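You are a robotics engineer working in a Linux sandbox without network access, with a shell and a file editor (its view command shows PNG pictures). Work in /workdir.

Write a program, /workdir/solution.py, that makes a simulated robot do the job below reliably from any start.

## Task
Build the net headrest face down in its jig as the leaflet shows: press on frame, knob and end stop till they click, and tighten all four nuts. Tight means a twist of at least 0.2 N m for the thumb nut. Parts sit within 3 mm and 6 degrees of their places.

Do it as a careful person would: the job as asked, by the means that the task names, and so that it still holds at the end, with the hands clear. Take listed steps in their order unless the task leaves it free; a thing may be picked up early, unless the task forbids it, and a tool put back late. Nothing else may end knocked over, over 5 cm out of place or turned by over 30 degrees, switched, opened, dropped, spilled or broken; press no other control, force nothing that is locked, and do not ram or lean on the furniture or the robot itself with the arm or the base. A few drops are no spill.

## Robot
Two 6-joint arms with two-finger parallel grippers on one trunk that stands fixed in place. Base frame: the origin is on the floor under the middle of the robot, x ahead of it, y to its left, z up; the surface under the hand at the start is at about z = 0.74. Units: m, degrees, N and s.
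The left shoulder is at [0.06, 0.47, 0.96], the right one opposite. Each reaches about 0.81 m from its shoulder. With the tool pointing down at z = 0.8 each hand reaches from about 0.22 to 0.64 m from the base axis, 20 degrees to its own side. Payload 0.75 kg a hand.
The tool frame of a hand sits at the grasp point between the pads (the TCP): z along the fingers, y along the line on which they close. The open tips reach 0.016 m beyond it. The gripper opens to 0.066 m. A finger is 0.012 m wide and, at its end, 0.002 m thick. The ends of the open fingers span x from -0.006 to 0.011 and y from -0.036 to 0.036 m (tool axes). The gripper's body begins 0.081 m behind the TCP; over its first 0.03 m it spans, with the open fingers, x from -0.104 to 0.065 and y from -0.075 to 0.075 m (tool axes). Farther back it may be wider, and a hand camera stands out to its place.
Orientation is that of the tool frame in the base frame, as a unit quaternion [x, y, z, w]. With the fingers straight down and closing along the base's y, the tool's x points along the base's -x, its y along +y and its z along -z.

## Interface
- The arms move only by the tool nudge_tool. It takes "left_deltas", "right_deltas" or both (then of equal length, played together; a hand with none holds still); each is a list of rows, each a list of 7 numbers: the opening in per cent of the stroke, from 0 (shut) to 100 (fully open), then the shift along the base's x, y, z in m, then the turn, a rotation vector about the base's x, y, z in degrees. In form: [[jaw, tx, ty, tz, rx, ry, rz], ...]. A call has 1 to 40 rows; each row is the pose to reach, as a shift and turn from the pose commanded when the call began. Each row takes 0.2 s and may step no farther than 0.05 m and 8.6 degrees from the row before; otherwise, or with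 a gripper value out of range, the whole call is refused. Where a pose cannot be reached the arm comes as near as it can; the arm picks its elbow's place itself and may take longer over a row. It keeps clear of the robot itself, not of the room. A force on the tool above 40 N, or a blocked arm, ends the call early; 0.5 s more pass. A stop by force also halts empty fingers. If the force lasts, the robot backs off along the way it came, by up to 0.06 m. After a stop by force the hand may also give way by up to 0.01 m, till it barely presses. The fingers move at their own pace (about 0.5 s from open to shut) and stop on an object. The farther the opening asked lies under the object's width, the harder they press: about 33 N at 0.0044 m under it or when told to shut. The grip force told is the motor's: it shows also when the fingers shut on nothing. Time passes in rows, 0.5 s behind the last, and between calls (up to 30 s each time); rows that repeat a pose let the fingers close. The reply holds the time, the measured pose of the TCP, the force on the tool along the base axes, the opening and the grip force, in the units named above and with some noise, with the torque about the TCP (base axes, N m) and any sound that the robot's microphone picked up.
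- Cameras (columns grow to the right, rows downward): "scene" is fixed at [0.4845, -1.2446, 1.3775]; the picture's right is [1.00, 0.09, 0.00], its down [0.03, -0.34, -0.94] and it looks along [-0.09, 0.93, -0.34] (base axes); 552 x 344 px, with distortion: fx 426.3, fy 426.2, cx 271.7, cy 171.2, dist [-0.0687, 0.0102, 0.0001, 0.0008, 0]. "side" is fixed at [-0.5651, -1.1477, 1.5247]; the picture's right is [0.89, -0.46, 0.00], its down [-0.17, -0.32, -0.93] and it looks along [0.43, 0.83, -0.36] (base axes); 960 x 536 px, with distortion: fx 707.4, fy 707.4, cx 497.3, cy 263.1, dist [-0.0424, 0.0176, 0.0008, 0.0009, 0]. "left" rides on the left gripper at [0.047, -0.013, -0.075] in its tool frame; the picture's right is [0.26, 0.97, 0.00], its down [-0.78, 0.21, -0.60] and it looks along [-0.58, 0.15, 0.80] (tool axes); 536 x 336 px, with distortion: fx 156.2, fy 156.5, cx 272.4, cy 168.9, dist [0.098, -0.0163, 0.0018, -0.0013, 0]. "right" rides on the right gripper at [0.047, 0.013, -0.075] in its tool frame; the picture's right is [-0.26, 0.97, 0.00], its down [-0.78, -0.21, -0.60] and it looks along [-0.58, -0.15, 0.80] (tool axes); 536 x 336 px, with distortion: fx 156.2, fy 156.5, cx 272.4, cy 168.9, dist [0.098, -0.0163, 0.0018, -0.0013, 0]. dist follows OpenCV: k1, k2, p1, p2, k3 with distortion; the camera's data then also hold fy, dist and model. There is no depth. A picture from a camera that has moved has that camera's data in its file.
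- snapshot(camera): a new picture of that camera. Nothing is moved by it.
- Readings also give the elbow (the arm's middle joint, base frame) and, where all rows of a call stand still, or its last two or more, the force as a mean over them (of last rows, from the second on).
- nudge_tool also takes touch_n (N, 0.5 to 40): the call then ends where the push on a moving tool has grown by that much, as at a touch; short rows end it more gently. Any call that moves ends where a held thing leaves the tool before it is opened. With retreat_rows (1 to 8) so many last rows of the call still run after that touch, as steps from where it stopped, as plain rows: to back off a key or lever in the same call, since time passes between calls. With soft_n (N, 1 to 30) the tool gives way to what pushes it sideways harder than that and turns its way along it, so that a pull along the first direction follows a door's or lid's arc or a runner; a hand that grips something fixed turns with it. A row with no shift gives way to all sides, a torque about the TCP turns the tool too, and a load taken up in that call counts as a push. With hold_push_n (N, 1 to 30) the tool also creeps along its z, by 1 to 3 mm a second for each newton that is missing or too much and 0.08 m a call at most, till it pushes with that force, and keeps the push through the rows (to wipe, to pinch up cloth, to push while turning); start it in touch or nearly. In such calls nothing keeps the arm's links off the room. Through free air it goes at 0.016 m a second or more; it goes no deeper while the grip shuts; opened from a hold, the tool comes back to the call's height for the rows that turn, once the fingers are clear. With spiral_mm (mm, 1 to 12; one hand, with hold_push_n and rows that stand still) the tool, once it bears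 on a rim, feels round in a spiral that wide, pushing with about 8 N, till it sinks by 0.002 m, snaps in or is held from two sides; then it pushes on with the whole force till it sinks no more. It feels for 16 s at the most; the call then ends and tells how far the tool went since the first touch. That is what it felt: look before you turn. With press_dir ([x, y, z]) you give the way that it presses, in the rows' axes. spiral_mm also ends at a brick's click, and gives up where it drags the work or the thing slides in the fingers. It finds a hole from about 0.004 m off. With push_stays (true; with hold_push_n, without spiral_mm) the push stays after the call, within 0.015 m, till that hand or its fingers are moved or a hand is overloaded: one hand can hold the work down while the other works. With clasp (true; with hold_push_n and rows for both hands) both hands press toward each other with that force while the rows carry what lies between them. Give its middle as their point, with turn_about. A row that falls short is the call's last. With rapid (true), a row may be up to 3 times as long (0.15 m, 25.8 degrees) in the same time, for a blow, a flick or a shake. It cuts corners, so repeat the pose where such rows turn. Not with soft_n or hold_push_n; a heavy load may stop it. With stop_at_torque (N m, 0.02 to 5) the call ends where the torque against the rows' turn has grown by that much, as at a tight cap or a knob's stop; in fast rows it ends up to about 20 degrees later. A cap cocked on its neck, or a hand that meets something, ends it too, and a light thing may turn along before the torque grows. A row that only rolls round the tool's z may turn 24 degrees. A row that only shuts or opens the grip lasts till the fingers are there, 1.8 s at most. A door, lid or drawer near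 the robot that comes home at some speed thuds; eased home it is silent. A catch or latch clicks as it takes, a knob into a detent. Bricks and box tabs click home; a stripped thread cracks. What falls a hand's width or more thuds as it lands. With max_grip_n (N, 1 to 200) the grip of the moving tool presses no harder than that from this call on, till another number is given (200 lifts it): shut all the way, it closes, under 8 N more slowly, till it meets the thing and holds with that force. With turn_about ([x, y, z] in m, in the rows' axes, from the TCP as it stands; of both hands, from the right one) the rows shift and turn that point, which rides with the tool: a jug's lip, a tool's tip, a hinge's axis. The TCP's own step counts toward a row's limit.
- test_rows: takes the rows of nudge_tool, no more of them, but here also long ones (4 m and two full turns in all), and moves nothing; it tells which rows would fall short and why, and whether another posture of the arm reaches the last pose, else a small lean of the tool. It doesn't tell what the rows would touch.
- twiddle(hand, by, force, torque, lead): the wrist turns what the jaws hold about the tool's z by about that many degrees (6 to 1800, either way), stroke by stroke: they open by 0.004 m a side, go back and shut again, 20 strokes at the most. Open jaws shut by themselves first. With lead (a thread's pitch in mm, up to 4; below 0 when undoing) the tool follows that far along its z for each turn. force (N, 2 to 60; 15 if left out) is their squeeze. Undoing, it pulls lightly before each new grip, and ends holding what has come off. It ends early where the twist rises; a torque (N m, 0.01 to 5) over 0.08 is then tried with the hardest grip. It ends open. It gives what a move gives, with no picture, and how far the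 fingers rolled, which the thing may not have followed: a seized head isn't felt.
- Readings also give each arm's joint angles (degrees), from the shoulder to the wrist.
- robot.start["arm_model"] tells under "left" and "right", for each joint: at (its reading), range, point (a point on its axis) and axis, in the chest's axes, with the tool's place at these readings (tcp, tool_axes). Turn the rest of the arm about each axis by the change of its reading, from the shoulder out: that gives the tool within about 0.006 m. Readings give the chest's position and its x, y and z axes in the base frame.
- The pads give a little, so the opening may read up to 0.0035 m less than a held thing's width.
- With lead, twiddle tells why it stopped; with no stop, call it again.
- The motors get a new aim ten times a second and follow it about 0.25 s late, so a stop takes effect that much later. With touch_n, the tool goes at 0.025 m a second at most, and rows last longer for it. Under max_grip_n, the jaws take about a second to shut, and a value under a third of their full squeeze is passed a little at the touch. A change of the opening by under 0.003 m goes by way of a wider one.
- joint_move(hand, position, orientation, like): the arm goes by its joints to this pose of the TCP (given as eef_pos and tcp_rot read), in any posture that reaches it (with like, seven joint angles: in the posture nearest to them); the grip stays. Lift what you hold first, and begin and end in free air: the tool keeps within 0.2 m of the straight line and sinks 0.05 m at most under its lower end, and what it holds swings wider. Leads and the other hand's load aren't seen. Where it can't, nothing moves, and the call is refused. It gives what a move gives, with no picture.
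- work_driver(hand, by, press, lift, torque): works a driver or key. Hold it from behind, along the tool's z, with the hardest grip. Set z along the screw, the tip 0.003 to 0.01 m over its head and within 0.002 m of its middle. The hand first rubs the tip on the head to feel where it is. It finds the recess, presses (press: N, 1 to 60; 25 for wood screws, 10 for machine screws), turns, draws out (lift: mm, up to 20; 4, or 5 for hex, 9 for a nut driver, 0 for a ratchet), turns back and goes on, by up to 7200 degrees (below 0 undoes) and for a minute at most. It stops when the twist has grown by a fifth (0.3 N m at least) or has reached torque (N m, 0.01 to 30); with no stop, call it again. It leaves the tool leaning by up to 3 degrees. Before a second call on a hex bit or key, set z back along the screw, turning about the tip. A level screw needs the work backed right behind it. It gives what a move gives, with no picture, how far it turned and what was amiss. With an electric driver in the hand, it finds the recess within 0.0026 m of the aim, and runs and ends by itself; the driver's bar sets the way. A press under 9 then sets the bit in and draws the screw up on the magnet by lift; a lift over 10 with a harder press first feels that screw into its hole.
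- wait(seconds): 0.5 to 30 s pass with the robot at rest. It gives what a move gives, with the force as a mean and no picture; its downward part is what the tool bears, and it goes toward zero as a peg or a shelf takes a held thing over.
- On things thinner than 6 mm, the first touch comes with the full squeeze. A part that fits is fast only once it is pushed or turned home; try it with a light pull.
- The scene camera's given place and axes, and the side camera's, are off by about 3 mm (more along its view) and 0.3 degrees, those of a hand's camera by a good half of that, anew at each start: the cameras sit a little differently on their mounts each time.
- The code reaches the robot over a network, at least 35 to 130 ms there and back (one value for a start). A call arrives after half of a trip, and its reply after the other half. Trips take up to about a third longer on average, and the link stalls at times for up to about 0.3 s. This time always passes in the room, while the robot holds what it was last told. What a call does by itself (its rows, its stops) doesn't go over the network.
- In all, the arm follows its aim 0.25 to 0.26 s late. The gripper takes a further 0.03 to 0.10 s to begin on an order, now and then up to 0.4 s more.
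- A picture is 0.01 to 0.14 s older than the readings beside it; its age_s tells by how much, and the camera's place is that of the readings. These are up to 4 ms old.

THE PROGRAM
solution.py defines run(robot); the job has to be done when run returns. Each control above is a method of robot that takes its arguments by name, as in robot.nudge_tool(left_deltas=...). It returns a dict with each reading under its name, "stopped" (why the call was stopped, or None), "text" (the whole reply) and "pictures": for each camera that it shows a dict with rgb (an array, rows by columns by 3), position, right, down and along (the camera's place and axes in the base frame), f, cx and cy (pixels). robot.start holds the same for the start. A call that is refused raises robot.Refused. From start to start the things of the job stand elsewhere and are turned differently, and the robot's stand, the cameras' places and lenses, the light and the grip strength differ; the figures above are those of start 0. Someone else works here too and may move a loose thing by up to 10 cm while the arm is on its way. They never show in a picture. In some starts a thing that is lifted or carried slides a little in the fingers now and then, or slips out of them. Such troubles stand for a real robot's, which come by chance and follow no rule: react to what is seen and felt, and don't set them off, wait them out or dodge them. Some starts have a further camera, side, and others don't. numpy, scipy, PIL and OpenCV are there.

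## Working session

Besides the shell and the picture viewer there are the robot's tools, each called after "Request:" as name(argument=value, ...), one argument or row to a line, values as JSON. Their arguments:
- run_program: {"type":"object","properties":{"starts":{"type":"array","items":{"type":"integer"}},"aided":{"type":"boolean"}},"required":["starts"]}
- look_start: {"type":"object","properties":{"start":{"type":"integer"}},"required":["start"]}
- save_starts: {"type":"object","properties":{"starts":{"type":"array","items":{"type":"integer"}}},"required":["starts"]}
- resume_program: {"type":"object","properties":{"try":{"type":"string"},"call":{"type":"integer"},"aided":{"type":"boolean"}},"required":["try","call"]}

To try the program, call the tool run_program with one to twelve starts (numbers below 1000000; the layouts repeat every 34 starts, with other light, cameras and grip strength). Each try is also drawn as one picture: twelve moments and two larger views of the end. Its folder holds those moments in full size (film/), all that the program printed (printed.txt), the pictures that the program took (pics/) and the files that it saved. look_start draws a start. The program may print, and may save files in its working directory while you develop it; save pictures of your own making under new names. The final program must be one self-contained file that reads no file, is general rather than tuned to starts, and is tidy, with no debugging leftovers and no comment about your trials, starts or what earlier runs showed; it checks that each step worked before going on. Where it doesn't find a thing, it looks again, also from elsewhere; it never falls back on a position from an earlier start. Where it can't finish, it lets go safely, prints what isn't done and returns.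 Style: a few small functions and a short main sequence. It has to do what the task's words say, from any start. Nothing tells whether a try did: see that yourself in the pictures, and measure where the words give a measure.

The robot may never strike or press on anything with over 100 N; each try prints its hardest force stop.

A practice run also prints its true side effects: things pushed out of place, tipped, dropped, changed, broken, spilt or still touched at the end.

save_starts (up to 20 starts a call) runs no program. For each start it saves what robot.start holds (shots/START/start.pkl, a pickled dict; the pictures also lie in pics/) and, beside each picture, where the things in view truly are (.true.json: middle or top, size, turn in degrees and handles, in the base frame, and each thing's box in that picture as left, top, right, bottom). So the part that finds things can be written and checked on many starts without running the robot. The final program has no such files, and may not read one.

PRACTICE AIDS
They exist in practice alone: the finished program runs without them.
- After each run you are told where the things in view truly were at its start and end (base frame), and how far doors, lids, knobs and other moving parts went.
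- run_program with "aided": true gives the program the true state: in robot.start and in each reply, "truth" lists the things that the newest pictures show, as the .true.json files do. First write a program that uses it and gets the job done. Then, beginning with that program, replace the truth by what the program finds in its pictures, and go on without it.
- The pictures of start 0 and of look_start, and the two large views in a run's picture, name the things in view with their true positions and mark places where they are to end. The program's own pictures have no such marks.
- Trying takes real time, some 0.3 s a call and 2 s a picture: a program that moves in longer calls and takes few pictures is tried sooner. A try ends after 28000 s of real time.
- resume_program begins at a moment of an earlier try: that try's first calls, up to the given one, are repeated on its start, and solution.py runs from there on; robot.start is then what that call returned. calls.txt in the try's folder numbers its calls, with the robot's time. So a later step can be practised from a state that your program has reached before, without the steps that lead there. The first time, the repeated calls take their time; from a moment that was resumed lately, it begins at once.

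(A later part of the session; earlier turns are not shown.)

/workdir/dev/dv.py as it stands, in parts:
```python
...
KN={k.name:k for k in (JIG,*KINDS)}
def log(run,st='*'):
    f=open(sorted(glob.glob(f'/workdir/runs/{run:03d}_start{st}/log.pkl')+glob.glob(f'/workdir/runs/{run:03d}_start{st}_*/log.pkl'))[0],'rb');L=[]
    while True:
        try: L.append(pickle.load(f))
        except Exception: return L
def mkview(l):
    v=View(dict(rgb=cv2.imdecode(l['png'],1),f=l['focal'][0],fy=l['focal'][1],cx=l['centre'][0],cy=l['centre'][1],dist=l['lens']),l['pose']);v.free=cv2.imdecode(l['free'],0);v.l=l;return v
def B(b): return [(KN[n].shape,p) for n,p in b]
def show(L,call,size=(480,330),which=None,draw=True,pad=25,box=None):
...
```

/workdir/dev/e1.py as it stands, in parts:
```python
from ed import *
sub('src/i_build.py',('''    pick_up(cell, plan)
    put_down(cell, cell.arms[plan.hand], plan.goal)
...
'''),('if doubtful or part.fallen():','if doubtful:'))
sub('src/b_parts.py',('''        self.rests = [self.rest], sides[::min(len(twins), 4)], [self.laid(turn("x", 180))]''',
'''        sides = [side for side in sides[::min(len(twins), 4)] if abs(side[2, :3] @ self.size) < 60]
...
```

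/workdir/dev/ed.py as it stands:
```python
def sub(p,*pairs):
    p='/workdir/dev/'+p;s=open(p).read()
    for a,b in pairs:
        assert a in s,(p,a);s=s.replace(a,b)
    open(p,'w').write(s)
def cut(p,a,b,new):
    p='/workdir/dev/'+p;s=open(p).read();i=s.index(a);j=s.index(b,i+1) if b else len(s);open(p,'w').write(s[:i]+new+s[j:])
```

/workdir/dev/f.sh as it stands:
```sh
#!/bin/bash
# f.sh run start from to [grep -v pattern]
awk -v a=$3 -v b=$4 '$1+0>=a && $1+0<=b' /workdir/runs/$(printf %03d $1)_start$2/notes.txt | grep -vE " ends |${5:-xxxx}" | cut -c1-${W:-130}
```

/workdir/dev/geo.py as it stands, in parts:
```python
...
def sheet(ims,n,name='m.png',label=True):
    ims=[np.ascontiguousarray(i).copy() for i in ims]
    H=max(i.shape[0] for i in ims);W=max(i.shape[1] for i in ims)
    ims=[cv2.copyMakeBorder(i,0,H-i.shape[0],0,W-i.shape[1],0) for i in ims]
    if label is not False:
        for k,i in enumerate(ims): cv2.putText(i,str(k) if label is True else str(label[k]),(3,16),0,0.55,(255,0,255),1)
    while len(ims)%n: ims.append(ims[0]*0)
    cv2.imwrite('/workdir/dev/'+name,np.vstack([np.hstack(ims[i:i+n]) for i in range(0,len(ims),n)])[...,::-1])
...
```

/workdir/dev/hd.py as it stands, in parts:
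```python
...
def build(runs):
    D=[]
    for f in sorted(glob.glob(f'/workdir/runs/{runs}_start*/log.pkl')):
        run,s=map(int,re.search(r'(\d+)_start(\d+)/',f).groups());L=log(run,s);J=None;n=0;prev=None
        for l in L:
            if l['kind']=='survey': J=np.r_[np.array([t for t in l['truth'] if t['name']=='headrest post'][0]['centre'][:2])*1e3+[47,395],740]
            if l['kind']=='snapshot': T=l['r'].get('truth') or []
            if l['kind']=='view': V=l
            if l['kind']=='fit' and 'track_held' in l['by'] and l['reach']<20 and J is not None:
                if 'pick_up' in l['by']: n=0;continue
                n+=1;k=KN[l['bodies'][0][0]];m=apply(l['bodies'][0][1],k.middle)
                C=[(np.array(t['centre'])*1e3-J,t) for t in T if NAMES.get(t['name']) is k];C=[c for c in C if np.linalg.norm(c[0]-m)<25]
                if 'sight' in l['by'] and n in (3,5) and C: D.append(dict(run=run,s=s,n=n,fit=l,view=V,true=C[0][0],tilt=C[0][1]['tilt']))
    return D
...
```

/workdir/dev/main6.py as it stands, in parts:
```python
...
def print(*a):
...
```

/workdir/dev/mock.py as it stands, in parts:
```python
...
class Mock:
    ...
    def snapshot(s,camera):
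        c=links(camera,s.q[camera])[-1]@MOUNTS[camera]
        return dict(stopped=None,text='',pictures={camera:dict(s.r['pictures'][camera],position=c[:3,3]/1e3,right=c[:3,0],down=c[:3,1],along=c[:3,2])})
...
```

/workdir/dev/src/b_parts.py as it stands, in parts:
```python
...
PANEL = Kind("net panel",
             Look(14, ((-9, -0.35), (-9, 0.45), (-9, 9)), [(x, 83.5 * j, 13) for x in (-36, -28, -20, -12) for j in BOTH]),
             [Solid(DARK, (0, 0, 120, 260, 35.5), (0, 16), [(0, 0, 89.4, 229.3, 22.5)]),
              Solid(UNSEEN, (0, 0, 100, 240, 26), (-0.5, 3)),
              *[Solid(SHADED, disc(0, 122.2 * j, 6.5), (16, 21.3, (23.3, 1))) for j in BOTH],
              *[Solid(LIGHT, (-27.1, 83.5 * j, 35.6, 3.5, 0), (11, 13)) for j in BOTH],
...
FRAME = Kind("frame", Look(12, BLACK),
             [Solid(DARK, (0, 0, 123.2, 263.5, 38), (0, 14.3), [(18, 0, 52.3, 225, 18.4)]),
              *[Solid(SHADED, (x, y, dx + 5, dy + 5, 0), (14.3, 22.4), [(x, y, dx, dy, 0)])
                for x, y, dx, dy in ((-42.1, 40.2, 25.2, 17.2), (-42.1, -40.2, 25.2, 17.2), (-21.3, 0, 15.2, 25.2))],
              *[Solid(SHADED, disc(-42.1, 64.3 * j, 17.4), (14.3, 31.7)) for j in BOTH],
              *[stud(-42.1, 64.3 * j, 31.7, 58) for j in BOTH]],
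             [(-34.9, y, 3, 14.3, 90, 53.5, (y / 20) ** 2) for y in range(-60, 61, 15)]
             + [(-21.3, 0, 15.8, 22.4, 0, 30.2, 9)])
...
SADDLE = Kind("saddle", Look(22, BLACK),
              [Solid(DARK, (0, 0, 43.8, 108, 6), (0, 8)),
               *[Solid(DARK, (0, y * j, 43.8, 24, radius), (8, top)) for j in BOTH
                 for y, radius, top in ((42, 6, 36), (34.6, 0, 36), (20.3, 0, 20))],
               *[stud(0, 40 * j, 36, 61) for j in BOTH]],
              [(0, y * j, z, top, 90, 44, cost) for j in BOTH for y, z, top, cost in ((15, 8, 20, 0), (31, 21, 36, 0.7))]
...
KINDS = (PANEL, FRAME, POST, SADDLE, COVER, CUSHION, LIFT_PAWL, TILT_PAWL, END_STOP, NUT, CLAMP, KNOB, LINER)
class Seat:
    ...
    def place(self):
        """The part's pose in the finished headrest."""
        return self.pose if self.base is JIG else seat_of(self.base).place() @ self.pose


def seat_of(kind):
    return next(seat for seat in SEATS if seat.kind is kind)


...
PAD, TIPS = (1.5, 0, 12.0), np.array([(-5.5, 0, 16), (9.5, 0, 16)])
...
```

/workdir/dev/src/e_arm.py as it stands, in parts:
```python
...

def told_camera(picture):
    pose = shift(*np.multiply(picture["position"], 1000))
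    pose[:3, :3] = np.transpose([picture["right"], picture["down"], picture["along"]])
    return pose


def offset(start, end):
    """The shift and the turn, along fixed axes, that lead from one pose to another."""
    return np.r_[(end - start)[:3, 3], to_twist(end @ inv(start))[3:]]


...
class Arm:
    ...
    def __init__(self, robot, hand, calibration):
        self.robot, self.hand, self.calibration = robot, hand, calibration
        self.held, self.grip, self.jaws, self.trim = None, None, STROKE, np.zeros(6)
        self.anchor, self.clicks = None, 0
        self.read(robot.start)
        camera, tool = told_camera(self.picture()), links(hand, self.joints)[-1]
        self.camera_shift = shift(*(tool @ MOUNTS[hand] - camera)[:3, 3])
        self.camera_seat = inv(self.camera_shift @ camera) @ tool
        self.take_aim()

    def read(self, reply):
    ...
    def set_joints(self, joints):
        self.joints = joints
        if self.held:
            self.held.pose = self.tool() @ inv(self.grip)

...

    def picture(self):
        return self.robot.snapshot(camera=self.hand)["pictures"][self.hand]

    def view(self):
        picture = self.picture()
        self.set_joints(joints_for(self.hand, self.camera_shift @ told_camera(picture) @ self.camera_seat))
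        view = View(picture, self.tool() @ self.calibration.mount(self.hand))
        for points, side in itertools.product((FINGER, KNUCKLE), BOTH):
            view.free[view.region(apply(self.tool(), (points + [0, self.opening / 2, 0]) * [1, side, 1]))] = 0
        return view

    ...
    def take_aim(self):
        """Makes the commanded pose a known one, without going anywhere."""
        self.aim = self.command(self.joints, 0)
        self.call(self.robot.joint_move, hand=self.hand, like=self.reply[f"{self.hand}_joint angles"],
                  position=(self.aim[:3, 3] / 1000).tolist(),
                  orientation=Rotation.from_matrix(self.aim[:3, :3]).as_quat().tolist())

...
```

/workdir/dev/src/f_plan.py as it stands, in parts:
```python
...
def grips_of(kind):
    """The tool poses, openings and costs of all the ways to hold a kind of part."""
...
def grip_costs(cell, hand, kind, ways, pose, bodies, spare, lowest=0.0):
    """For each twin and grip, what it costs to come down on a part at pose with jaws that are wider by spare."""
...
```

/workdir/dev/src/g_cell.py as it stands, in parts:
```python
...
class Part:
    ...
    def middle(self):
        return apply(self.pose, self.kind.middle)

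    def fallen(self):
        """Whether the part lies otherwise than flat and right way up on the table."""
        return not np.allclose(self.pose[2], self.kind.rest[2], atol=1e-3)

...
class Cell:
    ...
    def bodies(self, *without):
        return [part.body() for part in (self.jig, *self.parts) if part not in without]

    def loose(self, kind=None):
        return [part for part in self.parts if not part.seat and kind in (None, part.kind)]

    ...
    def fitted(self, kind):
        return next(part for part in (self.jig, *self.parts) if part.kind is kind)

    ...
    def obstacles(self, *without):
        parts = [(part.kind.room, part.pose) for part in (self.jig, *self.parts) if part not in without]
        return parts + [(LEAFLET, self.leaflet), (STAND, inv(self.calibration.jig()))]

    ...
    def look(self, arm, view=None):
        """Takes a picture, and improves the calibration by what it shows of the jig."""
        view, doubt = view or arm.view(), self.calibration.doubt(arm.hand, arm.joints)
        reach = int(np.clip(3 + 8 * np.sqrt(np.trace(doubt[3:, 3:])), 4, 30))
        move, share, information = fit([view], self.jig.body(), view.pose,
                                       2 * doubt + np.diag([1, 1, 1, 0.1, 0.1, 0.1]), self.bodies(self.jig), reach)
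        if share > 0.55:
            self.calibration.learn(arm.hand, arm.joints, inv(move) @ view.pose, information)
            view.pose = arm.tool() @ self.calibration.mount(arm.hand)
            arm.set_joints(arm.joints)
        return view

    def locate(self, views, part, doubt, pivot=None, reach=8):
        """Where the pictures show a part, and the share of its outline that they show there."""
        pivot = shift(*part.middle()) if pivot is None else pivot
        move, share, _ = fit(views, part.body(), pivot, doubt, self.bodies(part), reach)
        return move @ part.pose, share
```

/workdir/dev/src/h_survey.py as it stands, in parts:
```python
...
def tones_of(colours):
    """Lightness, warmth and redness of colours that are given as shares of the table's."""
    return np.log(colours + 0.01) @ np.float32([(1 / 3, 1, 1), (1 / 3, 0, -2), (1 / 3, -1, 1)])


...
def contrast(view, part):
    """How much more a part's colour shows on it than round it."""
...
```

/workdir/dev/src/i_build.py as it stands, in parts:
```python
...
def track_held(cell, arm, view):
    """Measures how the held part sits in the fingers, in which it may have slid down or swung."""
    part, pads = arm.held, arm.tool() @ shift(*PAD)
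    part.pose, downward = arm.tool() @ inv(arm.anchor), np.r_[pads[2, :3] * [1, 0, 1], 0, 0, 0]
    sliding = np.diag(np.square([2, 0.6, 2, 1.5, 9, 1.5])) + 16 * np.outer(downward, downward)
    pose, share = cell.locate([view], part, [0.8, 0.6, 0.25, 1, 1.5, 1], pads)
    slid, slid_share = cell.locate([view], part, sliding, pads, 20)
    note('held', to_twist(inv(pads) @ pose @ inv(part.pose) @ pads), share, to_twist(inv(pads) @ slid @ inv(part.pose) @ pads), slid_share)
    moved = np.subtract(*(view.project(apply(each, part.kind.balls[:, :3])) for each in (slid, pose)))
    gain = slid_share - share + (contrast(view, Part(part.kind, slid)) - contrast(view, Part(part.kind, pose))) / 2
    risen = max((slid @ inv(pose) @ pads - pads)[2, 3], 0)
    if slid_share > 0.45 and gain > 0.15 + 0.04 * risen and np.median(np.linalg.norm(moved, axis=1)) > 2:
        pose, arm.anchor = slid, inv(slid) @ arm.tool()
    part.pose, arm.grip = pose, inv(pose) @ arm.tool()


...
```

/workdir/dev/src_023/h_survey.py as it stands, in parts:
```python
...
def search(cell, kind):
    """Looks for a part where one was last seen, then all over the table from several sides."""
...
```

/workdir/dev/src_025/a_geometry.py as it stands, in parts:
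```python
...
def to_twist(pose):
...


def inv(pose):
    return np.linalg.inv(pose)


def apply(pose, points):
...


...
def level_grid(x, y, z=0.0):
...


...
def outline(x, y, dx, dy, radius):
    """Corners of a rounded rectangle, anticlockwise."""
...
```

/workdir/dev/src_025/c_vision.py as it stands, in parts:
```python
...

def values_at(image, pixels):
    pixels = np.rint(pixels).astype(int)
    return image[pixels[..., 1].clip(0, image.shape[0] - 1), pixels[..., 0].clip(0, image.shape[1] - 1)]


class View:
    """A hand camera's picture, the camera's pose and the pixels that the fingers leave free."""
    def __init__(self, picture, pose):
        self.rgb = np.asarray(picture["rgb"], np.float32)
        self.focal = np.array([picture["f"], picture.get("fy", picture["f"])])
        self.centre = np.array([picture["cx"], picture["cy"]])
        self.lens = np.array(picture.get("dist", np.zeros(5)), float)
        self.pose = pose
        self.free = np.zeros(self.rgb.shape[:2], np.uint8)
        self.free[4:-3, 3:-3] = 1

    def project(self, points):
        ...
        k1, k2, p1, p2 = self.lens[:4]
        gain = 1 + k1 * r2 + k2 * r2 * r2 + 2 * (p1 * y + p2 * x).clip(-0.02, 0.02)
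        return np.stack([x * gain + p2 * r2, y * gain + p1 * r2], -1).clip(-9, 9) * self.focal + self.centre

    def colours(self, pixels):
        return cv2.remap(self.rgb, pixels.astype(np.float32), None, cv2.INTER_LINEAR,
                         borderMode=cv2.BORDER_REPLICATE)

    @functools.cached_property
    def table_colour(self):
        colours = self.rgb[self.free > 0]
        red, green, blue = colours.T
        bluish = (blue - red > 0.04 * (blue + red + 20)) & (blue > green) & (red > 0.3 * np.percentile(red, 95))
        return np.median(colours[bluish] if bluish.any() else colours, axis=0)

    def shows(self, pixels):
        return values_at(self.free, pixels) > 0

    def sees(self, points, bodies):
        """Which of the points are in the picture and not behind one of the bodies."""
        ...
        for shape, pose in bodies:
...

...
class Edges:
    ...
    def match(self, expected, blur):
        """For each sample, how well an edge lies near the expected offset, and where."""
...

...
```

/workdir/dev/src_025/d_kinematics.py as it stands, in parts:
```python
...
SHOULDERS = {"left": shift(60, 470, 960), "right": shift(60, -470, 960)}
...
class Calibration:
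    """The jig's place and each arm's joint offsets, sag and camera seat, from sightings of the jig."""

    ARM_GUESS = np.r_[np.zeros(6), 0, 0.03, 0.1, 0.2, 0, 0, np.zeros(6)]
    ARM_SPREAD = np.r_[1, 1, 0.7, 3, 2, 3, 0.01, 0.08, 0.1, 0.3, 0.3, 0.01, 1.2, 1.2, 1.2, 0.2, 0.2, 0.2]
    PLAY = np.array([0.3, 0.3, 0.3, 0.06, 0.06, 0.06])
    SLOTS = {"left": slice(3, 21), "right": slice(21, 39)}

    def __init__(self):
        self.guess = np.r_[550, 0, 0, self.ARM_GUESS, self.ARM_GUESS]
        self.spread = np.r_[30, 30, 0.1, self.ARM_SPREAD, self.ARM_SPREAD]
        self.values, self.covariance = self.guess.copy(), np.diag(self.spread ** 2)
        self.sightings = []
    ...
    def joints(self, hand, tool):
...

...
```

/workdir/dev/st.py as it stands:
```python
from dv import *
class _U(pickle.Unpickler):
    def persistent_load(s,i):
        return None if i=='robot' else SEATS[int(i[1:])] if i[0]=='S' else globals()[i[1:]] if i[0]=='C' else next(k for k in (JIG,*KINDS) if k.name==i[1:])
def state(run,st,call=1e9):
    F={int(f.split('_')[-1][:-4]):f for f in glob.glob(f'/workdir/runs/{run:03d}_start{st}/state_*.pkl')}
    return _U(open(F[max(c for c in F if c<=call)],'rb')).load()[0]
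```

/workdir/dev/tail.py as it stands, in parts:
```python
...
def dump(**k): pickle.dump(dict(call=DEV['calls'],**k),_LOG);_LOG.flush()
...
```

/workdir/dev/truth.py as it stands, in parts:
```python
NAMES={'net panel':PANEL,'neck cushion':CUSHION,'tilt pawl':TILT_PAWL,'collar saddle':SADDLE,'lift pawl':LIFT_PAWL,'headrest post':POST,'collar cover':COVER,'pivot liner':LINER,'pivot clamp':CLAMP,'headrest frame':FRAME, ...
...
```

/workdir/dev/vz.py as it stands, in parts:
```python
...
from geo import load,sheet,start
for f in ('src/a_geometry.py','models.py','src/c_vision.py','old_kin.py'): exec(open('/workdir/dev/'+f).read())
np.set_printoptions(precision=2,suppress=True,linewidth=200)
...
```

```bash
cd /workdir/dev; cat > q.py <<'E'
from st import *
for run,s,call in ((26,70,137),(24,37,186),(23,36,200)):
    c=state(run,s,call);print(c.calibration.values[:2]);fr=c.fitted(FRAME);G,W,C=grips_of(FRAME);out=[]
    for h in SHOULDERS:
        put=grip_costs(c,h,FRAME,grips_of,seat_of(FRAME).place(),c.obstacles(*c.loose(),fr),6.5)[0]
        for k in np.nonzero(np.isfinite(put))[0]: out.append((put[k]+C[k],h[0],put[k].round(1),apply(G[k],PAD).round(),Rotation.from_matrix(G[k][:3,:3]).as_euler('ZXY',True).round(),c.calibration.joints(h,seat_of(FRAME).place()@G[k]).round()))
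    for o in sorted(out,key=lambda o:o[0])[:9]: print('  ',round(o[0],1),*o[1:])
E
python q.py
```

```text
[635.73 -29.34]
   13.5 r 3.3 [-35. -45.  14.] [ -90.    8. -140.] [26. 64. 45. 42. 55. 93.]
   15.1 r 4.3 [-35. -45.  15.] [ -90.    8. -132.] [24. 65. 48. 55. 54. 81.]
   15.1 r 1.5 [-35. -60.  14.] [ -90.    8. -148.] [ 27.  63.  44.  31.  57. 101.]
   15.2 r 1.0 [-35. -60.  14.] [ -90.    8. -140.] [25. 62. 49. 44. 54. 90.]
   15.5 r 5.8 [-35. -45.  14.] [ -90.    8. -148.] [ 28.  65.  39.  30.  59. 104.]
   16.0 r 3.2 [-35. -45.  15.] [ 90.  -8. 140.] [ 26.  64.  44.  42.  55. -87.]
   16.2 r 8.8 [-35. -30.  14.] [ -90.    8. -140.] [28. 66. 40. 41. 56. 96.]
   16.6 r 1.9 [-35. -60.  15.] [ -90.    8. -132.] [23. 63. 51. 56. 54. 79.]
   16.9 r 1.6 [-35. -60.  14.] [ 90.  -8. 148.] [ 27.  63.  43.  31.  57. -78.]
[635.05 -26.33]
   13.8 r 3.6 [-35. -45.  14.] [ -90.    8. -140.] [28. 65. 44. 37. 54. 92.]
   15.3 r 1.1 [-35. -60.  14.] [ -90.    8. -140.] [27. 63. 48. 38. 54. 89.]
   15.4 r 1.7 [-35. -60.  14.] [ -90.    8. -148.] [ 29.  63.  43.  26.  57. 100.]
   15.4 r 4.6 [-35. -45.  15.] [ -90.    8. -132.] [26. 65. 48. 50. 54. 81.]
   16.2 r 6.5 [-35. -45.  14.] [ -90.    8. -148.] [ 30.  66.  38.  25.  58. 103.]
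   16.3 r 3.5 [-35. -45.  15.] [ 90.  -8. 140.] [ 28.  65.  44.  37.  55. -87.]
   16.7 r 2.0 [-35. -60.  15.] [ -90.    8. -132.] [25. 63. 51. 51. 54. 78.]
   17.0 r 9.6 [-35. -30.  14.] [ -90.    8. -140.] [29. 67. 39. 35. 56. 95.]
   17.1 r 1.8 [-35. -60.  14.] [ 90.  -8. 148.] [ 29.  64.  43.  26.  57. -79.]
[636.07 -29.54]
   13.5 r 3.3 [-35. -45.  14.] [ -90.    8. -140.] [26. 64. 45. 42. 55. 93.]
   15.1 r 4.2 [-35. -45.  15.] [ -90.    8. -132.] [24. 65. 48. 55. 54. 82.]
   15.1 r 1.5 [-35. -60.  14.] [ -90.    8. -148.] [ 27.  63.  44.  31.  57. 101.]
   15.2 r 1.1 [-35. -60.  14.] [ -90.    8. -140.] [25. 62. 49. 44. 54. 90.]
   15.4 r 5.7 [-35. -45.  14.] [ -90.    8. -148.] [ 28.  65.  39.  30.  59. 104.]
   15.9 r 3.2 [-35. -45.  15.] [ 90.  -8. 140.] [ 26.  64.  44.  42.  55. -87.]
   16.1 r 8.7 [-35. -30.  14.] [ -90.    8. -140.] [28. 67. 40. 41. 56. 96.]
   16.7 r 1.9 [-35. -60.  15.] [ -90.    8. -132.] [23. 63. 51. 56. 54. 79.]
   16.9 r 1.6 [-35. -60.  14.] [ 90.  -8. 148.] [ 27.  63.  43.  31.  58. -78.]
```

```bash
cd /workdir/dev; cat > q.py <<'E'
from st import *
import re
n=0
for f in sorted(glob.glob('/workdir/runs/02[3-6]_start*/notes.txt')):
    T=open(f).read().split('\n');L=None
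    for i,l in enumerate(T):
        if ' plan ' in l: pl=l
        m=re.match(r'(\d+) \d+s at grip \[(.*)\]',l)
        if m:
            n+=1;e=np.array(m[2].split(),float)
            if np.linalg.norm(e[:3])>3.3:
                run,s=map(int,re.search(r'(\d+)_start(\d+)/',f).groups());L=L or log(run,s);F=[x for x in L if x['kind']=='follow' and x['call']<=int(m[1])][-3:]
                print(run,s,m[1],pl.split('[')[0].split(' plan ')[1],e[:3],'z',[x['err'][2].round(1) for x in F[:2]].__repr__().replace('np.float64',''),'elbow',F[-1]['q'][[1,2,4]].round(),T[i+1].split('[')[0].split()[-2:],'T' if 'TROUBLE' in T[i+2] else '')
print(n)
E
python q.py
```

```text
23 61 109 net panel right 0.29  [ 3.5 -2.6  8. ] z [(-0.7), (-0.9)] elbow [56. 57. 81.] ['18.00', '15.30'] T
24 39 383 liner right 3.48  [1.2 2.2 2.4] z [(0.5), (-3.4)] elbow [62. 44. 75.] ['15.10', '16.00'] 
24 44 203 frame left 1.63  [ 2.2 -1.7  2.4] z [(-0.0), (-0.6)] elbow [60. 55. 50.] ['53.80', '53.50'] 
24 44 556 post right 0.00  [ 1.6 -0.3  2.9] z [(0.5), (-3.0)] elbow [41. 82. 54.] ['43.50', '44.00'] 
25 43 191 tilt pawl left 0.97  [ 2.7 -2.5  3.1] z [(-2.4), (0.9)] elbow [53. 66. 57.] ['22.80', '24.00'] 
25 54 445 thumb nut left 0.71  [ 3.  -2.1  7.7] z [(-0.3), (-0.0)] elbow [43. 84. 38.] ['24.20', '26.00'] 
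26 55 326 tilt pawl left 15.53  [-1.9  1.1 -6.8] z [(0.2), (4.8)] elbow [65. 33. 60.] ['22.90', '25.22'] 
26 55 913 liner left 0.82  [-1.8  1.5 -2.6] z [(0.5), (-1.5)] elbow [38. 99. 36.] ['23.20', '24.00'] 
26 55 1808 thumb nut left 0.81  [-0.4  2.5 -3. ] z [(-0.6), (0.5)] elbow [57. 58. 42.] ['24.50', '26.00'] 
26 56 76 net panel left 2.01  [ 4.  -3.2 10.5] z [(-0.5), (0.9)] elbow [ 36. 104.  26.] ['0.00', '15.30'] T
26 59 238 saddle right 0.37  [-2.  -1.4 -2.9] z [(1.0), (0.4)] elbow [56. 56. 61.] ['43.70', '44.00'] 
26 70 269 frame right 16.43  [-0.3 -1.6 -3.5] z [(-5.4), (-4.0)] elbow [62. 55. 25.] ['54.60', '54.55'] 
26 70 486 tilt pawl right 15.09  [ 2.8 -0.2  5.1] z [(1.3), (-0.0)] elbow [41. 99. 34.] ['0.00', '25.22'] T
510
```

```bash
cd /workdir/dev; W=135 ./f.sh 26 56 66 77 found; W=135 ./f.sh 23 61 101 110 "found|truth";  cat > q.py <<'E'
from st import *
L=log(26,56);M=log(23,61)
sheet([show(L,75),show(M,108)],2)
E
python q.py
```

```text
69 188s leaflet 0.95 [140.0 -45.0 0.0 0.0 0.0 -4.0]
69 188s plan net panel left 2.01 [-52.4 27.6 21.5] [90.0 0.0 -148.0] [0.0 0.0 10.0]
71 221s seen [0.5 0.1 -1.5 -0.2 0.1 -0.2] 0.88
73 224s seen [-2.4 -5.4 -1.2 -0.4 0.0 -0.1] 0.43
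75 225s seen [-3.0 -0.3 -1.5 0.2 0.1 0.0] 0.41
76 228s at grip [4.0 -3.2 10.5 -0.1 -1.3 -0.8]
77 229s width 0.00 15.30 [5.7 -1.4 11.2 -0.2 -1.2 -0.6]
77 229s TROUBLE the fingers missed the net panel
77 229s truth [19.0 237.0 11.0] 90.00 0 [0.0 23.0]
77 229s == step 0 net panel cpu 38
102 269s plan net panel right 0.29 [-52.4 -4.7 21.9] [-90.0 0.0 -164.0] [0.0 0.0 10.0]
104 277s seen [1.3 -1.8 -0.5 -0.1 0.2 3.0] 0.40
106 279s seen [0.7 -0.0 0.1 -0.0 -0.1 0.3] 0.45
108 281s seen [0.9 -0.5 0.2 0.0 -0.0 0.0] 0.44
109 283s at grip [3.5 -2.6 8.0 0.0 -0.9 0.1]
110 284s width 18.00 15.30 [2.9 -3.0 7.1 0.1 -0.7 1.0]
110 284s TROUBLE the fingers missed the net panel
```

View /workdir/dev/m.png

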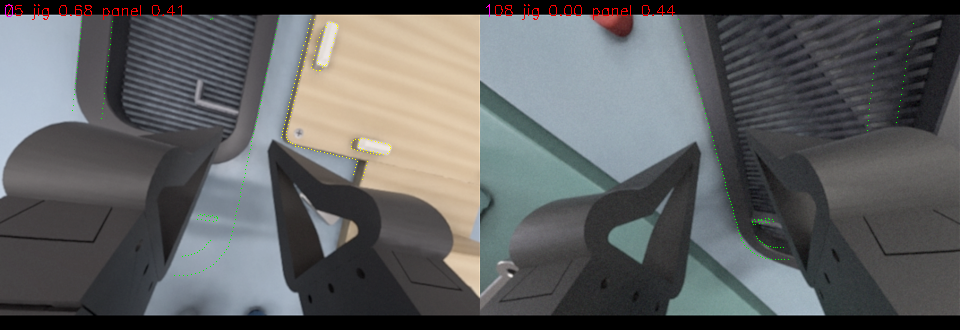

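```bash
cd /workdir/dev; cat > q.py <<'E'
from st import *
import re
R=[]
for f in sorted(glob.glob('/workdir/runs/02[3-6]_start*/log.pkl')):
    run,s=map(int,re.search(r'(\d+)_start(\d+)/',f).groups());L=log(run,s);J=None
    for l in L:
        if l['kind']=='survey': J=np.r_[np.array([t for t in l['truth'] if t['name']=='headrest post'][0]['centre'][:2])*1e3+[47,395],740]
        if l['kind']=='snapshot': T=l['r'].get('truth') or []
        if l['kind']=='view': V=l
        if l['kind']=='fit' and l['by'][-2]=='pick_up' and J is not None:
            k=KN[l['bodies'][0][0]];p=Part(k,l['move']@l['bodies'][0][1]);v=mkview(V);v.pose=l['pose']
            e=min([np.linalg.norm((np.array(t['centre'])*1e3-J-p.middle())[:2]) for t in T if NAMES.get(t['name']) is k]+[99])
            R.append((k.name,run,s,l['call'],l['share'],contrast(v,p),e,Part(k,l['bodies'][0][1]).fallen(),l['reach']))
pickle.dump(R,open('seen.pkl','wb'))
for k in KINDS:
    Q=np.array([r[4:7] for r in R if r[0]==k.name and r[6]<7 and not r[7] and r[2]!=62]);print(f'{k.name:10s}',len(Q),np.percentile(Q[:,0],[0,2,50]),np.percentile(Q[:,1],[0,2,50]),np.percentile(Q[:,0]+Q[:,1],[0,2,50]))
for r in R:
    if r[6]>=7 and r[4]>.3: print(*r[:4],np.array(r[4:]))
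E
python q.py
```

```text
Traceback (most recent call last):
  File "/workdir/dev/q.py", line 13, in <module>
    R.append((k.name,run,s,l['call'],l['share'],contrast(v,p),e,Part(k,l['bodies'][0][1]).fallen(),l['reach']))
                                                ~~~~~~~~^^^^^
  File "/workdir/dev/src/h_survey.py", line 97, in contrast
    inside, outside = (likeness(tones_of(colours / view.table_colour), look.tones)
    ^^^^^^^^^^^^^^^
  File "/workdir/dev/src/h_survey.py", line 97, in <genexpr>
    inside, outside = (likeness(tones_of(colours / view.table_colour), look.tones)
                                                                       ^^^^^^^^^^
AttributeError: 'NoneType' object has no attribute 'tones'
```

```bash
cd /workdir/dev; cp -r src src_026; cat > e.py <<'E'
from ed import *
cut('src/c_vision.py','    @functools.cached_property\n    def table_colour','    def shows','''    def balance(self, bodies):
        """Notes the colour of the bare table, against which all other colours are judged."""
        points = TABLE_POINTS[self.sees(TABLE_POINTS, bodies)]
        points = points[np.argsort(np.linalg.norm(points - self.pose[:3, 3], axis=1))[:400]]
        if len(points):
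            self.table_colour = np.median(values_at(self.rgb, self.project(points)), axis=0) + 1e-3

''')
sub('src/c_vision.py',('        self.pose = pose\n','        self.pose, self.table_colour = pose, np.float32([130, 150, 170])\n'),
 ('def values_at','TABLE_POINTS = level_grid(np.arange(-280, 121, 20), np.arange(-560, 561, 20)).reshape(-1, 3)\n\n\ndef values_at'))
sub('src/g_cell.py',('            arm.set_joints(arm.joints)\n        return view','            arm.set_joints(arm.joints)\n        view.balance(self.bodies())\n        return view'))
cut('src/e_arm.py','def told_camera','def offset','')
cut('src/e_arm.py','        camera, tool = told_camera','        self.take_aim()','')
cut('src/e_arm.py','    def picture(self)','        view = View(','''    def view(self):
        picture = self.robot.snapshot(camera=self.hand)["pictures"][self.hand]
''')
sub('src/d_kinematics.py',('1.2, 1.2, 1.2, 0.2','1.2, 1.5, 2, 0.2'))
sub('src/b_parts.py',('(y / 20) ** 2) for y in range(-60, 61, 15)','abs(y / 22) ** 3) for y in range(-60, 61, 15)'))
sub('src/i_build.py',('''    sliding = np.diag(np.square([2, 0.6, 2, 1.5, 9, 1.5])) + 16 * np.outer(downward, downward)
    pose, share = cell.locate([view], part, [0.8, 0.6, 0.25, 1, 1.5, 1], pads)
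''','''    firm = np.diag(np.square([0.8, 0.6, 0.25, 1, 1.5, 1])) + 0.7 * np.outer(downward, downward)
    sliding = np.diag(np.square([2, 0.6, 2, 1.5, 9, 1.5])) + 16 * np.outer(downward, downward)
    pose, share = cell.locate([view], part, firm, pads)
'''))
E
python e.py; cat >> dv.py <<'E'
def old_colour(self):
    colours = self.rgb[self.free > 0]
    red, green, blue = colours.T
    bluish = (blue - red > 0.04 * (blue + red + 20)) & (blue > green) & (red > 0.3 * np.percentile(red, 95))
    return np.median(colours[bluish] if bluish.any() else colours, axis=0)
_mk=mkview
def mkview(l,bodies=None):
    v=_mk(l)
    if bodies is None: v.table_colour=old_colour(v)
    else: v.balance(bodies)
    return v
E
cat > q2.py <<'E'
from st import *
for s in (56,62,65,70):
    L=log(26,s);R=[];t=0
    for l in L:
        if l['kind']=='view': V=l
        if l['kind']=='fit' and l['by'][-1]=='look' and l['call']>42:
            v=mkview(V);a=v.table_colour;t0=time.time();v.balance(B(l['bodies']+l['others']));t+=time.time()-t0;R.append(np.r_[tones_of(v.table_colour/a),l['call']])
    R=np.array(R);print(s,len(R),t/len(R),np.percentile(R[:,:3],[0,2,50,98,100],axis=0).T,R[np.abs(R[:,:3]).argmax(0),3])
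E
python q2.py
```

```text
56 291 0.006018446073499332 [[-0.14 -0.05  0.02  0.16  0.23]
 [-0.02 -0.01  0.    0.04  0.07]
 [-0.05 -0.02 -0.    0.02  0.03]] [721.  65.  63.]
62 55 0.0055672385475852276 [[-0.28 -0.04  0.11  0.42  0.54]
 [-0.01 -0.01  0.05  0.34  0.36]
 [-0.11 -0.07 -0.    0.04  0.07]] [144. 164.  73.]
65 220 0.0062078031626614655 [[-0.2  -0.1   0.01  0.07  0.18]
 [-0.02 -0.02  0.    0.03  0.05]
 [-0.05 -0.02  0.    0.02  0.02]] [70. 63. 63.]
70 332 0.006474997623857245 [[-0.52 -0.06  0.02  0.19  0.42]
 [-0.03 -0.02  0.    0.04  0.14]
 [-0.04 -0.02  0.    0.02  0.03]] [286.  51.  51.]
```

```bash
cd /workdir/dev; sed -i "s/l\['by'\]\[-2\]=='pick_up' and/l['by'][-2:]==['pick_up','locate'] and/; s/v=mkview(V);v.pose=l\['pose'\]/v=mkview(V,B(l['bodies']+l['others']));v.pose=l['pose']/; s/ and r\[2\]!=62//" q.py; python q.py
```

```text
net panel  61 [0.61 0.63 0.81] [0.36 0.38 0.82] [0.97 1.02 1.62]
frame      124 [0.25 0.66 0.72] [0.36 0.81 0.9 ] [0.61 1.48 1.63]
post       27 [0.52 0.53 0.62] [0.43 0.46 0.84] [1.08 1.08 1.46]
saddle     66 [0.63 0.64 0.76] [0.56 0.61 0.76] [1.27 1.3  1.53]
cover      69 [0.86 0.86 0.95] [0.62 0.65 0.86] [1.49 1.53 1.8 ]
cushion    84 [0.69 0.7  0.92] [0.31 0.37 0.94] [1.04 1.08 1.85]
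lift pawl  69 [0.39 0.41 0.67] [0.22 0.47 0.96] [0.96 1.23 1.6 ]
tilt pawl  110 [0.7  0.71 0.89] [0.71 0.77 0.87] [1.49 1.58 1.77]
end stop   45 [0.77 0.77 0.88] [0.92 0.92 0.97] [1.7  1.71 1.86]
thumb nut  154 [0.5  0.52 0.72] [0.   0.01 0.71] [0.63 0.68 1.4 ]
clamp      217 [0.31 0.38 0.68] [0.08 0.23 0.89] [0.72 0.86 1.54]
knob       36 [0.46 0.49 0.72] [0.16 0.2  0.66] [0.66 0.77 1.36]
liner      178 [0.5  0.65 0.84] [0.13 0.5  0.97] [0.87 1.18 1.8 ]
thumb nut 23 63 490 [ 0.74  0.69 54.65  0.   18.  ]
thumb nut 23 63 492 [ 0.74  0.71 54.29  0.   10.  ]
thumb nut 23 63 494 [ 0.75  0.71 54.42  0.    8.  ]
thumb nut 23 63 559 [ 0.73  0.12 99.    0.   18.  ]
thumb nut 23 63 561 [ 0.71  0.06 99.    0.   10.  ]
thumb nut 23 63 563 [ 0.65  0.01 99.    0.    8.  ]
thumb nut 24 37 157 [ 0.73  0.74 99.    0.   18.  ]
thumb nut 24 37 159 [ 0.78  0.73 99.    0.   10.  ]
thumb nut 24 37 445 [ 0.78  0.74 90.44  0.   18.  ]
thumb nut 24 37 447 [ 0.79  0.76 90.24  0.   10.  ]
thumb nut 24 37 449 [ 0.78  0.76 90.16  0.    8.  ]
thumb nut 24 37 493 [ 0.66  0.74 99.    0.   18.  ]
thumb nut 24 37 495 [ 0.65  0.51 99.    0.   10.  ]
thumb nut 24 37 497 [ 0.61  0.04 99.    0.    8.  ]
thumb nut 24 37 676 [ 0.38  0.57 99.    1.   18.  ]
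thumb nut 24 39 864 [ 0.61  0.74 99.    0.   18.  ]
thumb nut 24 39 866 [ 0.63  0.44 99.    0.   10.  ]
thumb nut 24 39 868 [ 0.63  0.28 99.    0.    8.  ]
thumb nut 24 39 1020 [ 0.71  0.43 99.    0.   18.  ]
thumb nut 24 39 1022 [ 0.67  0.6  99.    0.   10.  ]
thumb nut 24 39 1024 [ 0.64  0.07 99.    0.    8.  ]
thumb nut 24 44 991 [ 0.82  0.73 99.    0.   18.  ]
thumb nut 24 44 993 [ 0.84  0.71 99.    0.   10.  ]
thumb nut 24 44 995 [ 0.82  0.54 99.    0.    8.  ]
thumb nut 24 44 1017 [ 0.74  0.72 95.9   0.   18.  ]
thumb nut 24 44 1019 [ 0.56  0.18 95.27  0.   10.  ]
thumb nut 24 44 1021 [ 0.62  0.04 95.57  0.    8.  ]
knob 24 44 1177 [ 0.78  0.13 99.    0.   18.  ]
knob 24 44 1181 [ 0.81  0.39 99.    0.   18.  ]
thumb nut 24 45 566 [ 0.61  0.68 85.04  0.   18.  ]
thumb nut 25 43 499 [ 0.8   0.74 99.    0.   18.  ]
thumb nut 25 43 501 [ 0.74  0.72 99.    0.   10.  ]
thumb nut 25 43 503 [ 0.73  0.7  99.    0.    8.  ]
thumb nut 25 43 547 [ 0.76  0.7  99.    0.   18.  ]
thumb nut 25 43 549 [ 0.73  0.56 99.    0.   10.  ]
thumb nut 25 43 551 [ 0.59  0.39 99.    0.    8.  ]
thumb nut 25 48 423 [ 0.82  0.73 99.    0.   18.  ]
thumb nut 25 48 425 [ 0.83  0.74 99.    0.   10.  ]
thumb nut 25 48 427 [ 0.81  0.75 99.    0.    8.  ]
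thumb nut 25 48 477 [ 0.73  0.6  99.    0.   18.  ]
thumb nut 25 48 479 [ 0.7   0.44 99.    0.   10.  ]
thumb nut 25 48 481 [ 0.78  0.33 99.    0.    8.  ]
thumb nut 25 51 495 [ 0.71  0.74 99.    0.   18.  ]
thumb nut 25 51 497 [ 0.53  0.29 99.    0.   10.  ]
thumb nut 25 51 499 [ 0.51  0.06 99.    0.    8.  ]
thumb nut 25 51 524 [ 0.77  0.73 99.    0.   18.  ]
thumb nut 25 51 526 [ 0.78  0.76 99.    0.   10.  ]
thumb nut 25 51 528 [ 0.78  0.75 99.    0.    8.  ]
thumb nut 25 53 552 [ 0.65  0.47 88.69  0.   18.  ]
thumb nut 25 53 554 [ 0.56  0.36 88.62  0.   10.  ]
thumb nut 25 53 556 [ 0.67  0.19 88.33  0.    8.  ]
thumb nut 25 53 578 [ 0.77  0.69 99.    0.   18.  ]
thumb nut 25 53 580 [ 0.79  0.73 99.    0.   10.  ]
thumb nut 25 53 582 [ 0.81  0.72 99.    0.    8.  ]
thumb nut 25 54 463 [ 0.74  0.72 99.    0.   18.  ]
thumb nut 25 54 465 [ 0.57  0.16 99.    0.   10.  ]
thumb nut 25 54 467 [ 0.6   0.02 99.    0.    8.  ]
thumb nut 25 54 485 [ 0.66  0.69 99.    0.   18.  ]
thumb nut 25 54 487 [ 0.69  0.71 99.    0.   10.  ]
thumb nut 25 54 489 [ 0.7   0.68 99.    0.    8.  ]
thumb nut 26 55 1061 [ 0.65  0.75 54.07  0.   18.  ]
thumb nut 26 55 1063 [ 0.68  0.75 54.31  0.   10.  ]
thumb nut 26 55 1065 [ 0.66  0.36 53.99  0.    8.  ]
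thumb nut 26 55 1786 [ 0.73  0.67 99.    0.   18.  ]
thumb nut 26 55 1788 [ 0.67  0.11 99.    0.   10.  ]
thumb nut 26 55 1790 [ 0.67  0.02 99.    0.    8.  ]
thumb nut 26 55 1803 [ 0.72  0.75 99.    0.   18.  ]
thumb nut 26 55 1805 [ 0.77  0.75 99.    0.   10.  ]
thumb nut 26 55 1807 [ 0.78  0.75 99.    0.    8.  ]
thumb nut 26 55 1830 [ 0.77  0.75 99.    0.   18.  ]
thumb nut 26 55 1832 [ 0.76  0.78 99.    0.   10.  ]
thumb nut 26 55 1834 [ 0.71  0.71 99.    0.    8.  ]
net panel 26 56 73 [ 0.43  0.73 89.05  0.   10.  ]
net panel 26 56 75 [ 0.41  0.72 92.03  0.    8.  ]
thumb nut 26 56 646 [ 0.76  0.71 99.    0.   18.  ]
thumb nut 26 56 648 [ 0.74  0.68 99.    0.   10.  ]
thumb nut 26 56 650 [ 0.76  0.64 99.    0.    8.  ]
thumb nut 26 56 717 [ 0.79  0.73 99.    0.   18.  ]
thumb nut 26 56 719 [ 0.72  0.63 99.    0.   10.  ]
thumb nut 26 56 721 [ 0.62  0.43 99.    0.    8.  ]
thumb nut 26 57 548 [ 0.78  0.76 73.11  0.   18.  ]
thumb nut 26 57 550 [ 0.84  0.77 73.24  0.   10.  ]
thumb nut 26 57 552 [ 0.8   0.73 73.27  0.    8.  ]
thumb nut 26 57 593 [ 0.8   0.75 99.    0.   18.  ]
thumb nut 26 57 595 [ 0.88  0.76 99.    0.   10.  ]
thumb nut 26 57 597 [ 0.83  0.76 99.    0.    8.  ]
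thumb nut 26 59 405 [ 0.64  0.54 99.    0.   18.  ]
thumb nut 26 59 407 [ 0.55  0.33 99.    0.   10.  ]
thumb nut 26 59 409 [ 0.7   0.15 99.    0.    8.  ]
thumb nut 26 59 428 [ 0.78  0.71 99.    0.   18.  ]
thumb nut 26 59 430 [ 0.8  0.7 99.   0.  10. ]
thumb nut 26 59 432 [ 0.81  0.58 99.    0.    8.  ]
thumb nut 26 65 560 [ 0.84  0.74 99.    0.   18.  ]
thumb nut 26 65 562 [ 0.86  0.76 99.    0.   10.  ]
thumb nut 26 65 564 [ 0.81  0.77 99.    0.    8.  ]
thumb nut 26 65 583 [ 0.8   0.73 99.    0.   18.  ]
thumb nut 26 65 585 [ 0.83  0.74 99.    0.   10.  ]
thumb nut 26 65 587 [ 0.86  0.72 99.    0.    8.  ]
thumb nut 26 70 787 [ 0.76  0.69 99.    0.   18.  ]
thumb nut 26 70 789 [ 0.77  0.7  99.    0.   10.  ]
thumb nut 26 70 791 [ 0.77  0.66 99.    0.    8.  ]
```

```bash
cd /workdir/dev; W=125 ./f.sh 26 56 415 449 "seen|at grip|fallen|== step" | tail -22; W=125 ./f.sh 26 56 480 522 "seen|at grip|fallen|== step|held" | tail -12
```

```text
416 968s held [-0.5 0.7 -0.0 0.5 0.6 0.9] 0.58 [-0.6 0.7 0.1 0.9 0.5 0.9] 0.58
419 974s plan clamp right 1.10 [0.0 13.3 19.4] [90.0 0.0 -156.0] [-42.1 -52.3 59.0]
428 996s width 25.40 26.00 [1.5 1.2 0.9 0.4 -0.2 0.3]
430 998s held [0.2 0.1 0.2 -0.6 -0.3 -0.2] 0.74 [0.0 0.1 0.5 -1.3 -1.6 -0.6] 0.73
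432 1005s held [0.3 0.2 0.2 -1.1 0.2 -0.1] 0.79 [0.1 0.1 0.6 -1.6 1.1 -0.2] 0.79
434 1007s held [0.3 0.1 0.1 -1.3 0.7 -0.2] 0.76 [0.0 0.1 0.6 -1.9 2.7 -0.2] 0.75
436 1009s held [0.3 0.2 0.2 -2.2 0.4 -0.5] 0.73 [0.1 0.2 0.5 -3.0 1.8 -0.7] 0.74
437 1011s in [0.0 0.0] [0.7 0.5 19.3 -0.1 -0.2 0.2] 25
439 1013s held [0.3 0.1 0.1 -1.2 -0.3 -0.2] 0.73 [0.1 0.1 0.5 -1.8 0.2 -0.5] 0.73
439 1013s down [0.1 0.5 -0.8 -0.3 1.1 0.2] 0.00 0
442 1017s rest [0.1 3.2 -4.0 -2.3 6.3 -0.4] 0.72
449 1044s rest [0.9 3.4 -0.2 -1.0 0.9 -0.4] 0.68
449 1044s TROUBLE the clamp doesn't sit right
449 1044s truth [-41.0 -51.0 65.0] 0.00 0 [59.0 72.0]
493 1214s truth [-138.0 -437.0 7.0] -30.00 0 [0.0 13.0]
493 1214s plan clamp right 0.91 [0.0 13.3 19.4] [90.0 0.0 -156.0] [-42.1 -52.3 59.0]
501 1234s width 25.40 26.00 [1.0 0.5 0.3 0.1 -0.1 -0.2]
510 1251s in [0.0 0.0] [0.4 -0.8 19.9 0.1 0.1 0.3] 25
512 1253s down [0.2 0.4 -1.2 -0.7 0.2 0.3] 0.00 0
515 1257s rest [0.8 3.1 -2.5 -2.2 0.6 0.4] 0.68
522 1284s rest [1.1 3.2 -0.3 -1.2 0.8 -0.2] 0.69
522 1284s TROUBLE the clamp doesn't sit right
522 1284s truth [-41.0 -51.0 65.0] 0.00 0 [59.0 72.0]
```

```bash
cd /workdir/dev; cat > q.py <<'E'
from st import *
import re
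for f in sorted(glob.glob('/workdir/runs/02[4-6]_start*/log.pkl')):
    run,s=map(int,re.search(r'(\d+)_start(\d+)/',f).groups())
    try: c=state(run,s)
    except Exception: continue
    print(run,s,*[f"{k.name[:5]} {to_twist(inv(seat_of(k).place())@p.pose)[[0,1,5]].round(1)}" for k in (PANEL,FRAME,SADDLE) for p in c.parts if p.kind is k and p.seat])
L=log(26,56);F=[l for l in L if l['kind']=='fit' and l['bodies'][0][0]=='frame' and 'sits_right' in l['by']];print([f['call'] for f in F])
c=state(26,56,449);l=[l for l in L if l['kind']=='view' and l['call']==F[0]['call']][0];v=mkview(l);k=2.4
im=cv2.resize((255*(v.rgb/255)**0.6).astype('u1'),None,fx=k,fy=k,interpolation=cv2.INTER_CUBIC)[:600]
for u in ((v.project(v.outline(FRAME.shape,seat_of(FRAME).place())[:,:3])+.5)*k-.5).round().astype(int)[::2]: cv2.circle(im,tuple(map(int,u)),1,(0,255,0),-1)
sheet([im],1)
E
python q.py
```

```text
24 37 net p [-0.7  0.3  0.3] frame [0.5 3.  0.5] saddl [-0.   0.3 -0.5]
24 39 net p [ 0.8  0.6 -0.1] frame [ 0.9 -0.9 -0.1] saddl [ 0.7  0.3 -0.3]
24 44 net p [ 0.4 -0.2 -0.2] frame [ 0.4 -1.5 -0.1] saddl [ 0.3  0.1 -0. ]
24 45 net p [ 0.3 -2.  -0.2] frame [ 1.  -1.1 -0.1] saddl [-0.6 -0.5  0.2]
25 43 net p [ 0.9 -0.9 -0.2] frame [-0.1 -1.  -0.2] saddl [-0.   0.8 -0.3]
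25 47 net p [ 0.7 -0.  -0.1]
25 48 net p [ 0.5 -0.8 -0.2] frame [ 1.1 -1.3 -0. ] saddl [ 0.3  0.8 -0.4]
25 51 net p [-0.2 -2.  -0.9] frame [ 1.1 -1.6 -0. ] saddl [0.1 0.2 0.2]
25 53 net p [ 0.9  1.3 -0.1] frame [ 0.8 -1.   0. ] saddl [-0.7 -0.  -0.1]
25 54 net p [ 0.2 -1.2 -0.2] frame [ 0.1 -1.5  0.2] saddl [ 0.6  0.3 -0.1]
26 55 net p [ 0.4  0.2 -0.5] frame [ 1.3 -0.6 -0. ] saddl [ 0.2  0.3 -0.3]
26 56 net p [ 0.4 -0.4 -0.5] frame [ 0.9 -1.8 -0.2] saddl [ 0.6  0.7 -0.2]
26 57 net p [ 0.3  0.1 -0.2] frame [ 0.7 -0.5 -0.1] saddl [ 0.6  0.6 -0.3]
26 59 net p [ 0.3  0.4 -0.3] frame [ 1.  -1.3 -0.1] saddl [-0.8 -0.3  0.1]
26 62
26 64 net p [ 0.4 -0.9 -0.3] frame [ 0.5 -1.5  0.1]
26 65 net p [ 0.7 -0.5  0. ] frame [ 1.3  0.7 -0. ] saddl [-0.5 -0.3  0. ]
26 70 net p [-0.3 -0.8 -0.1] frame [0.6 0.5 0.1] saddl [ 0.6 -0.2 -0.5]
[178, 178]
```

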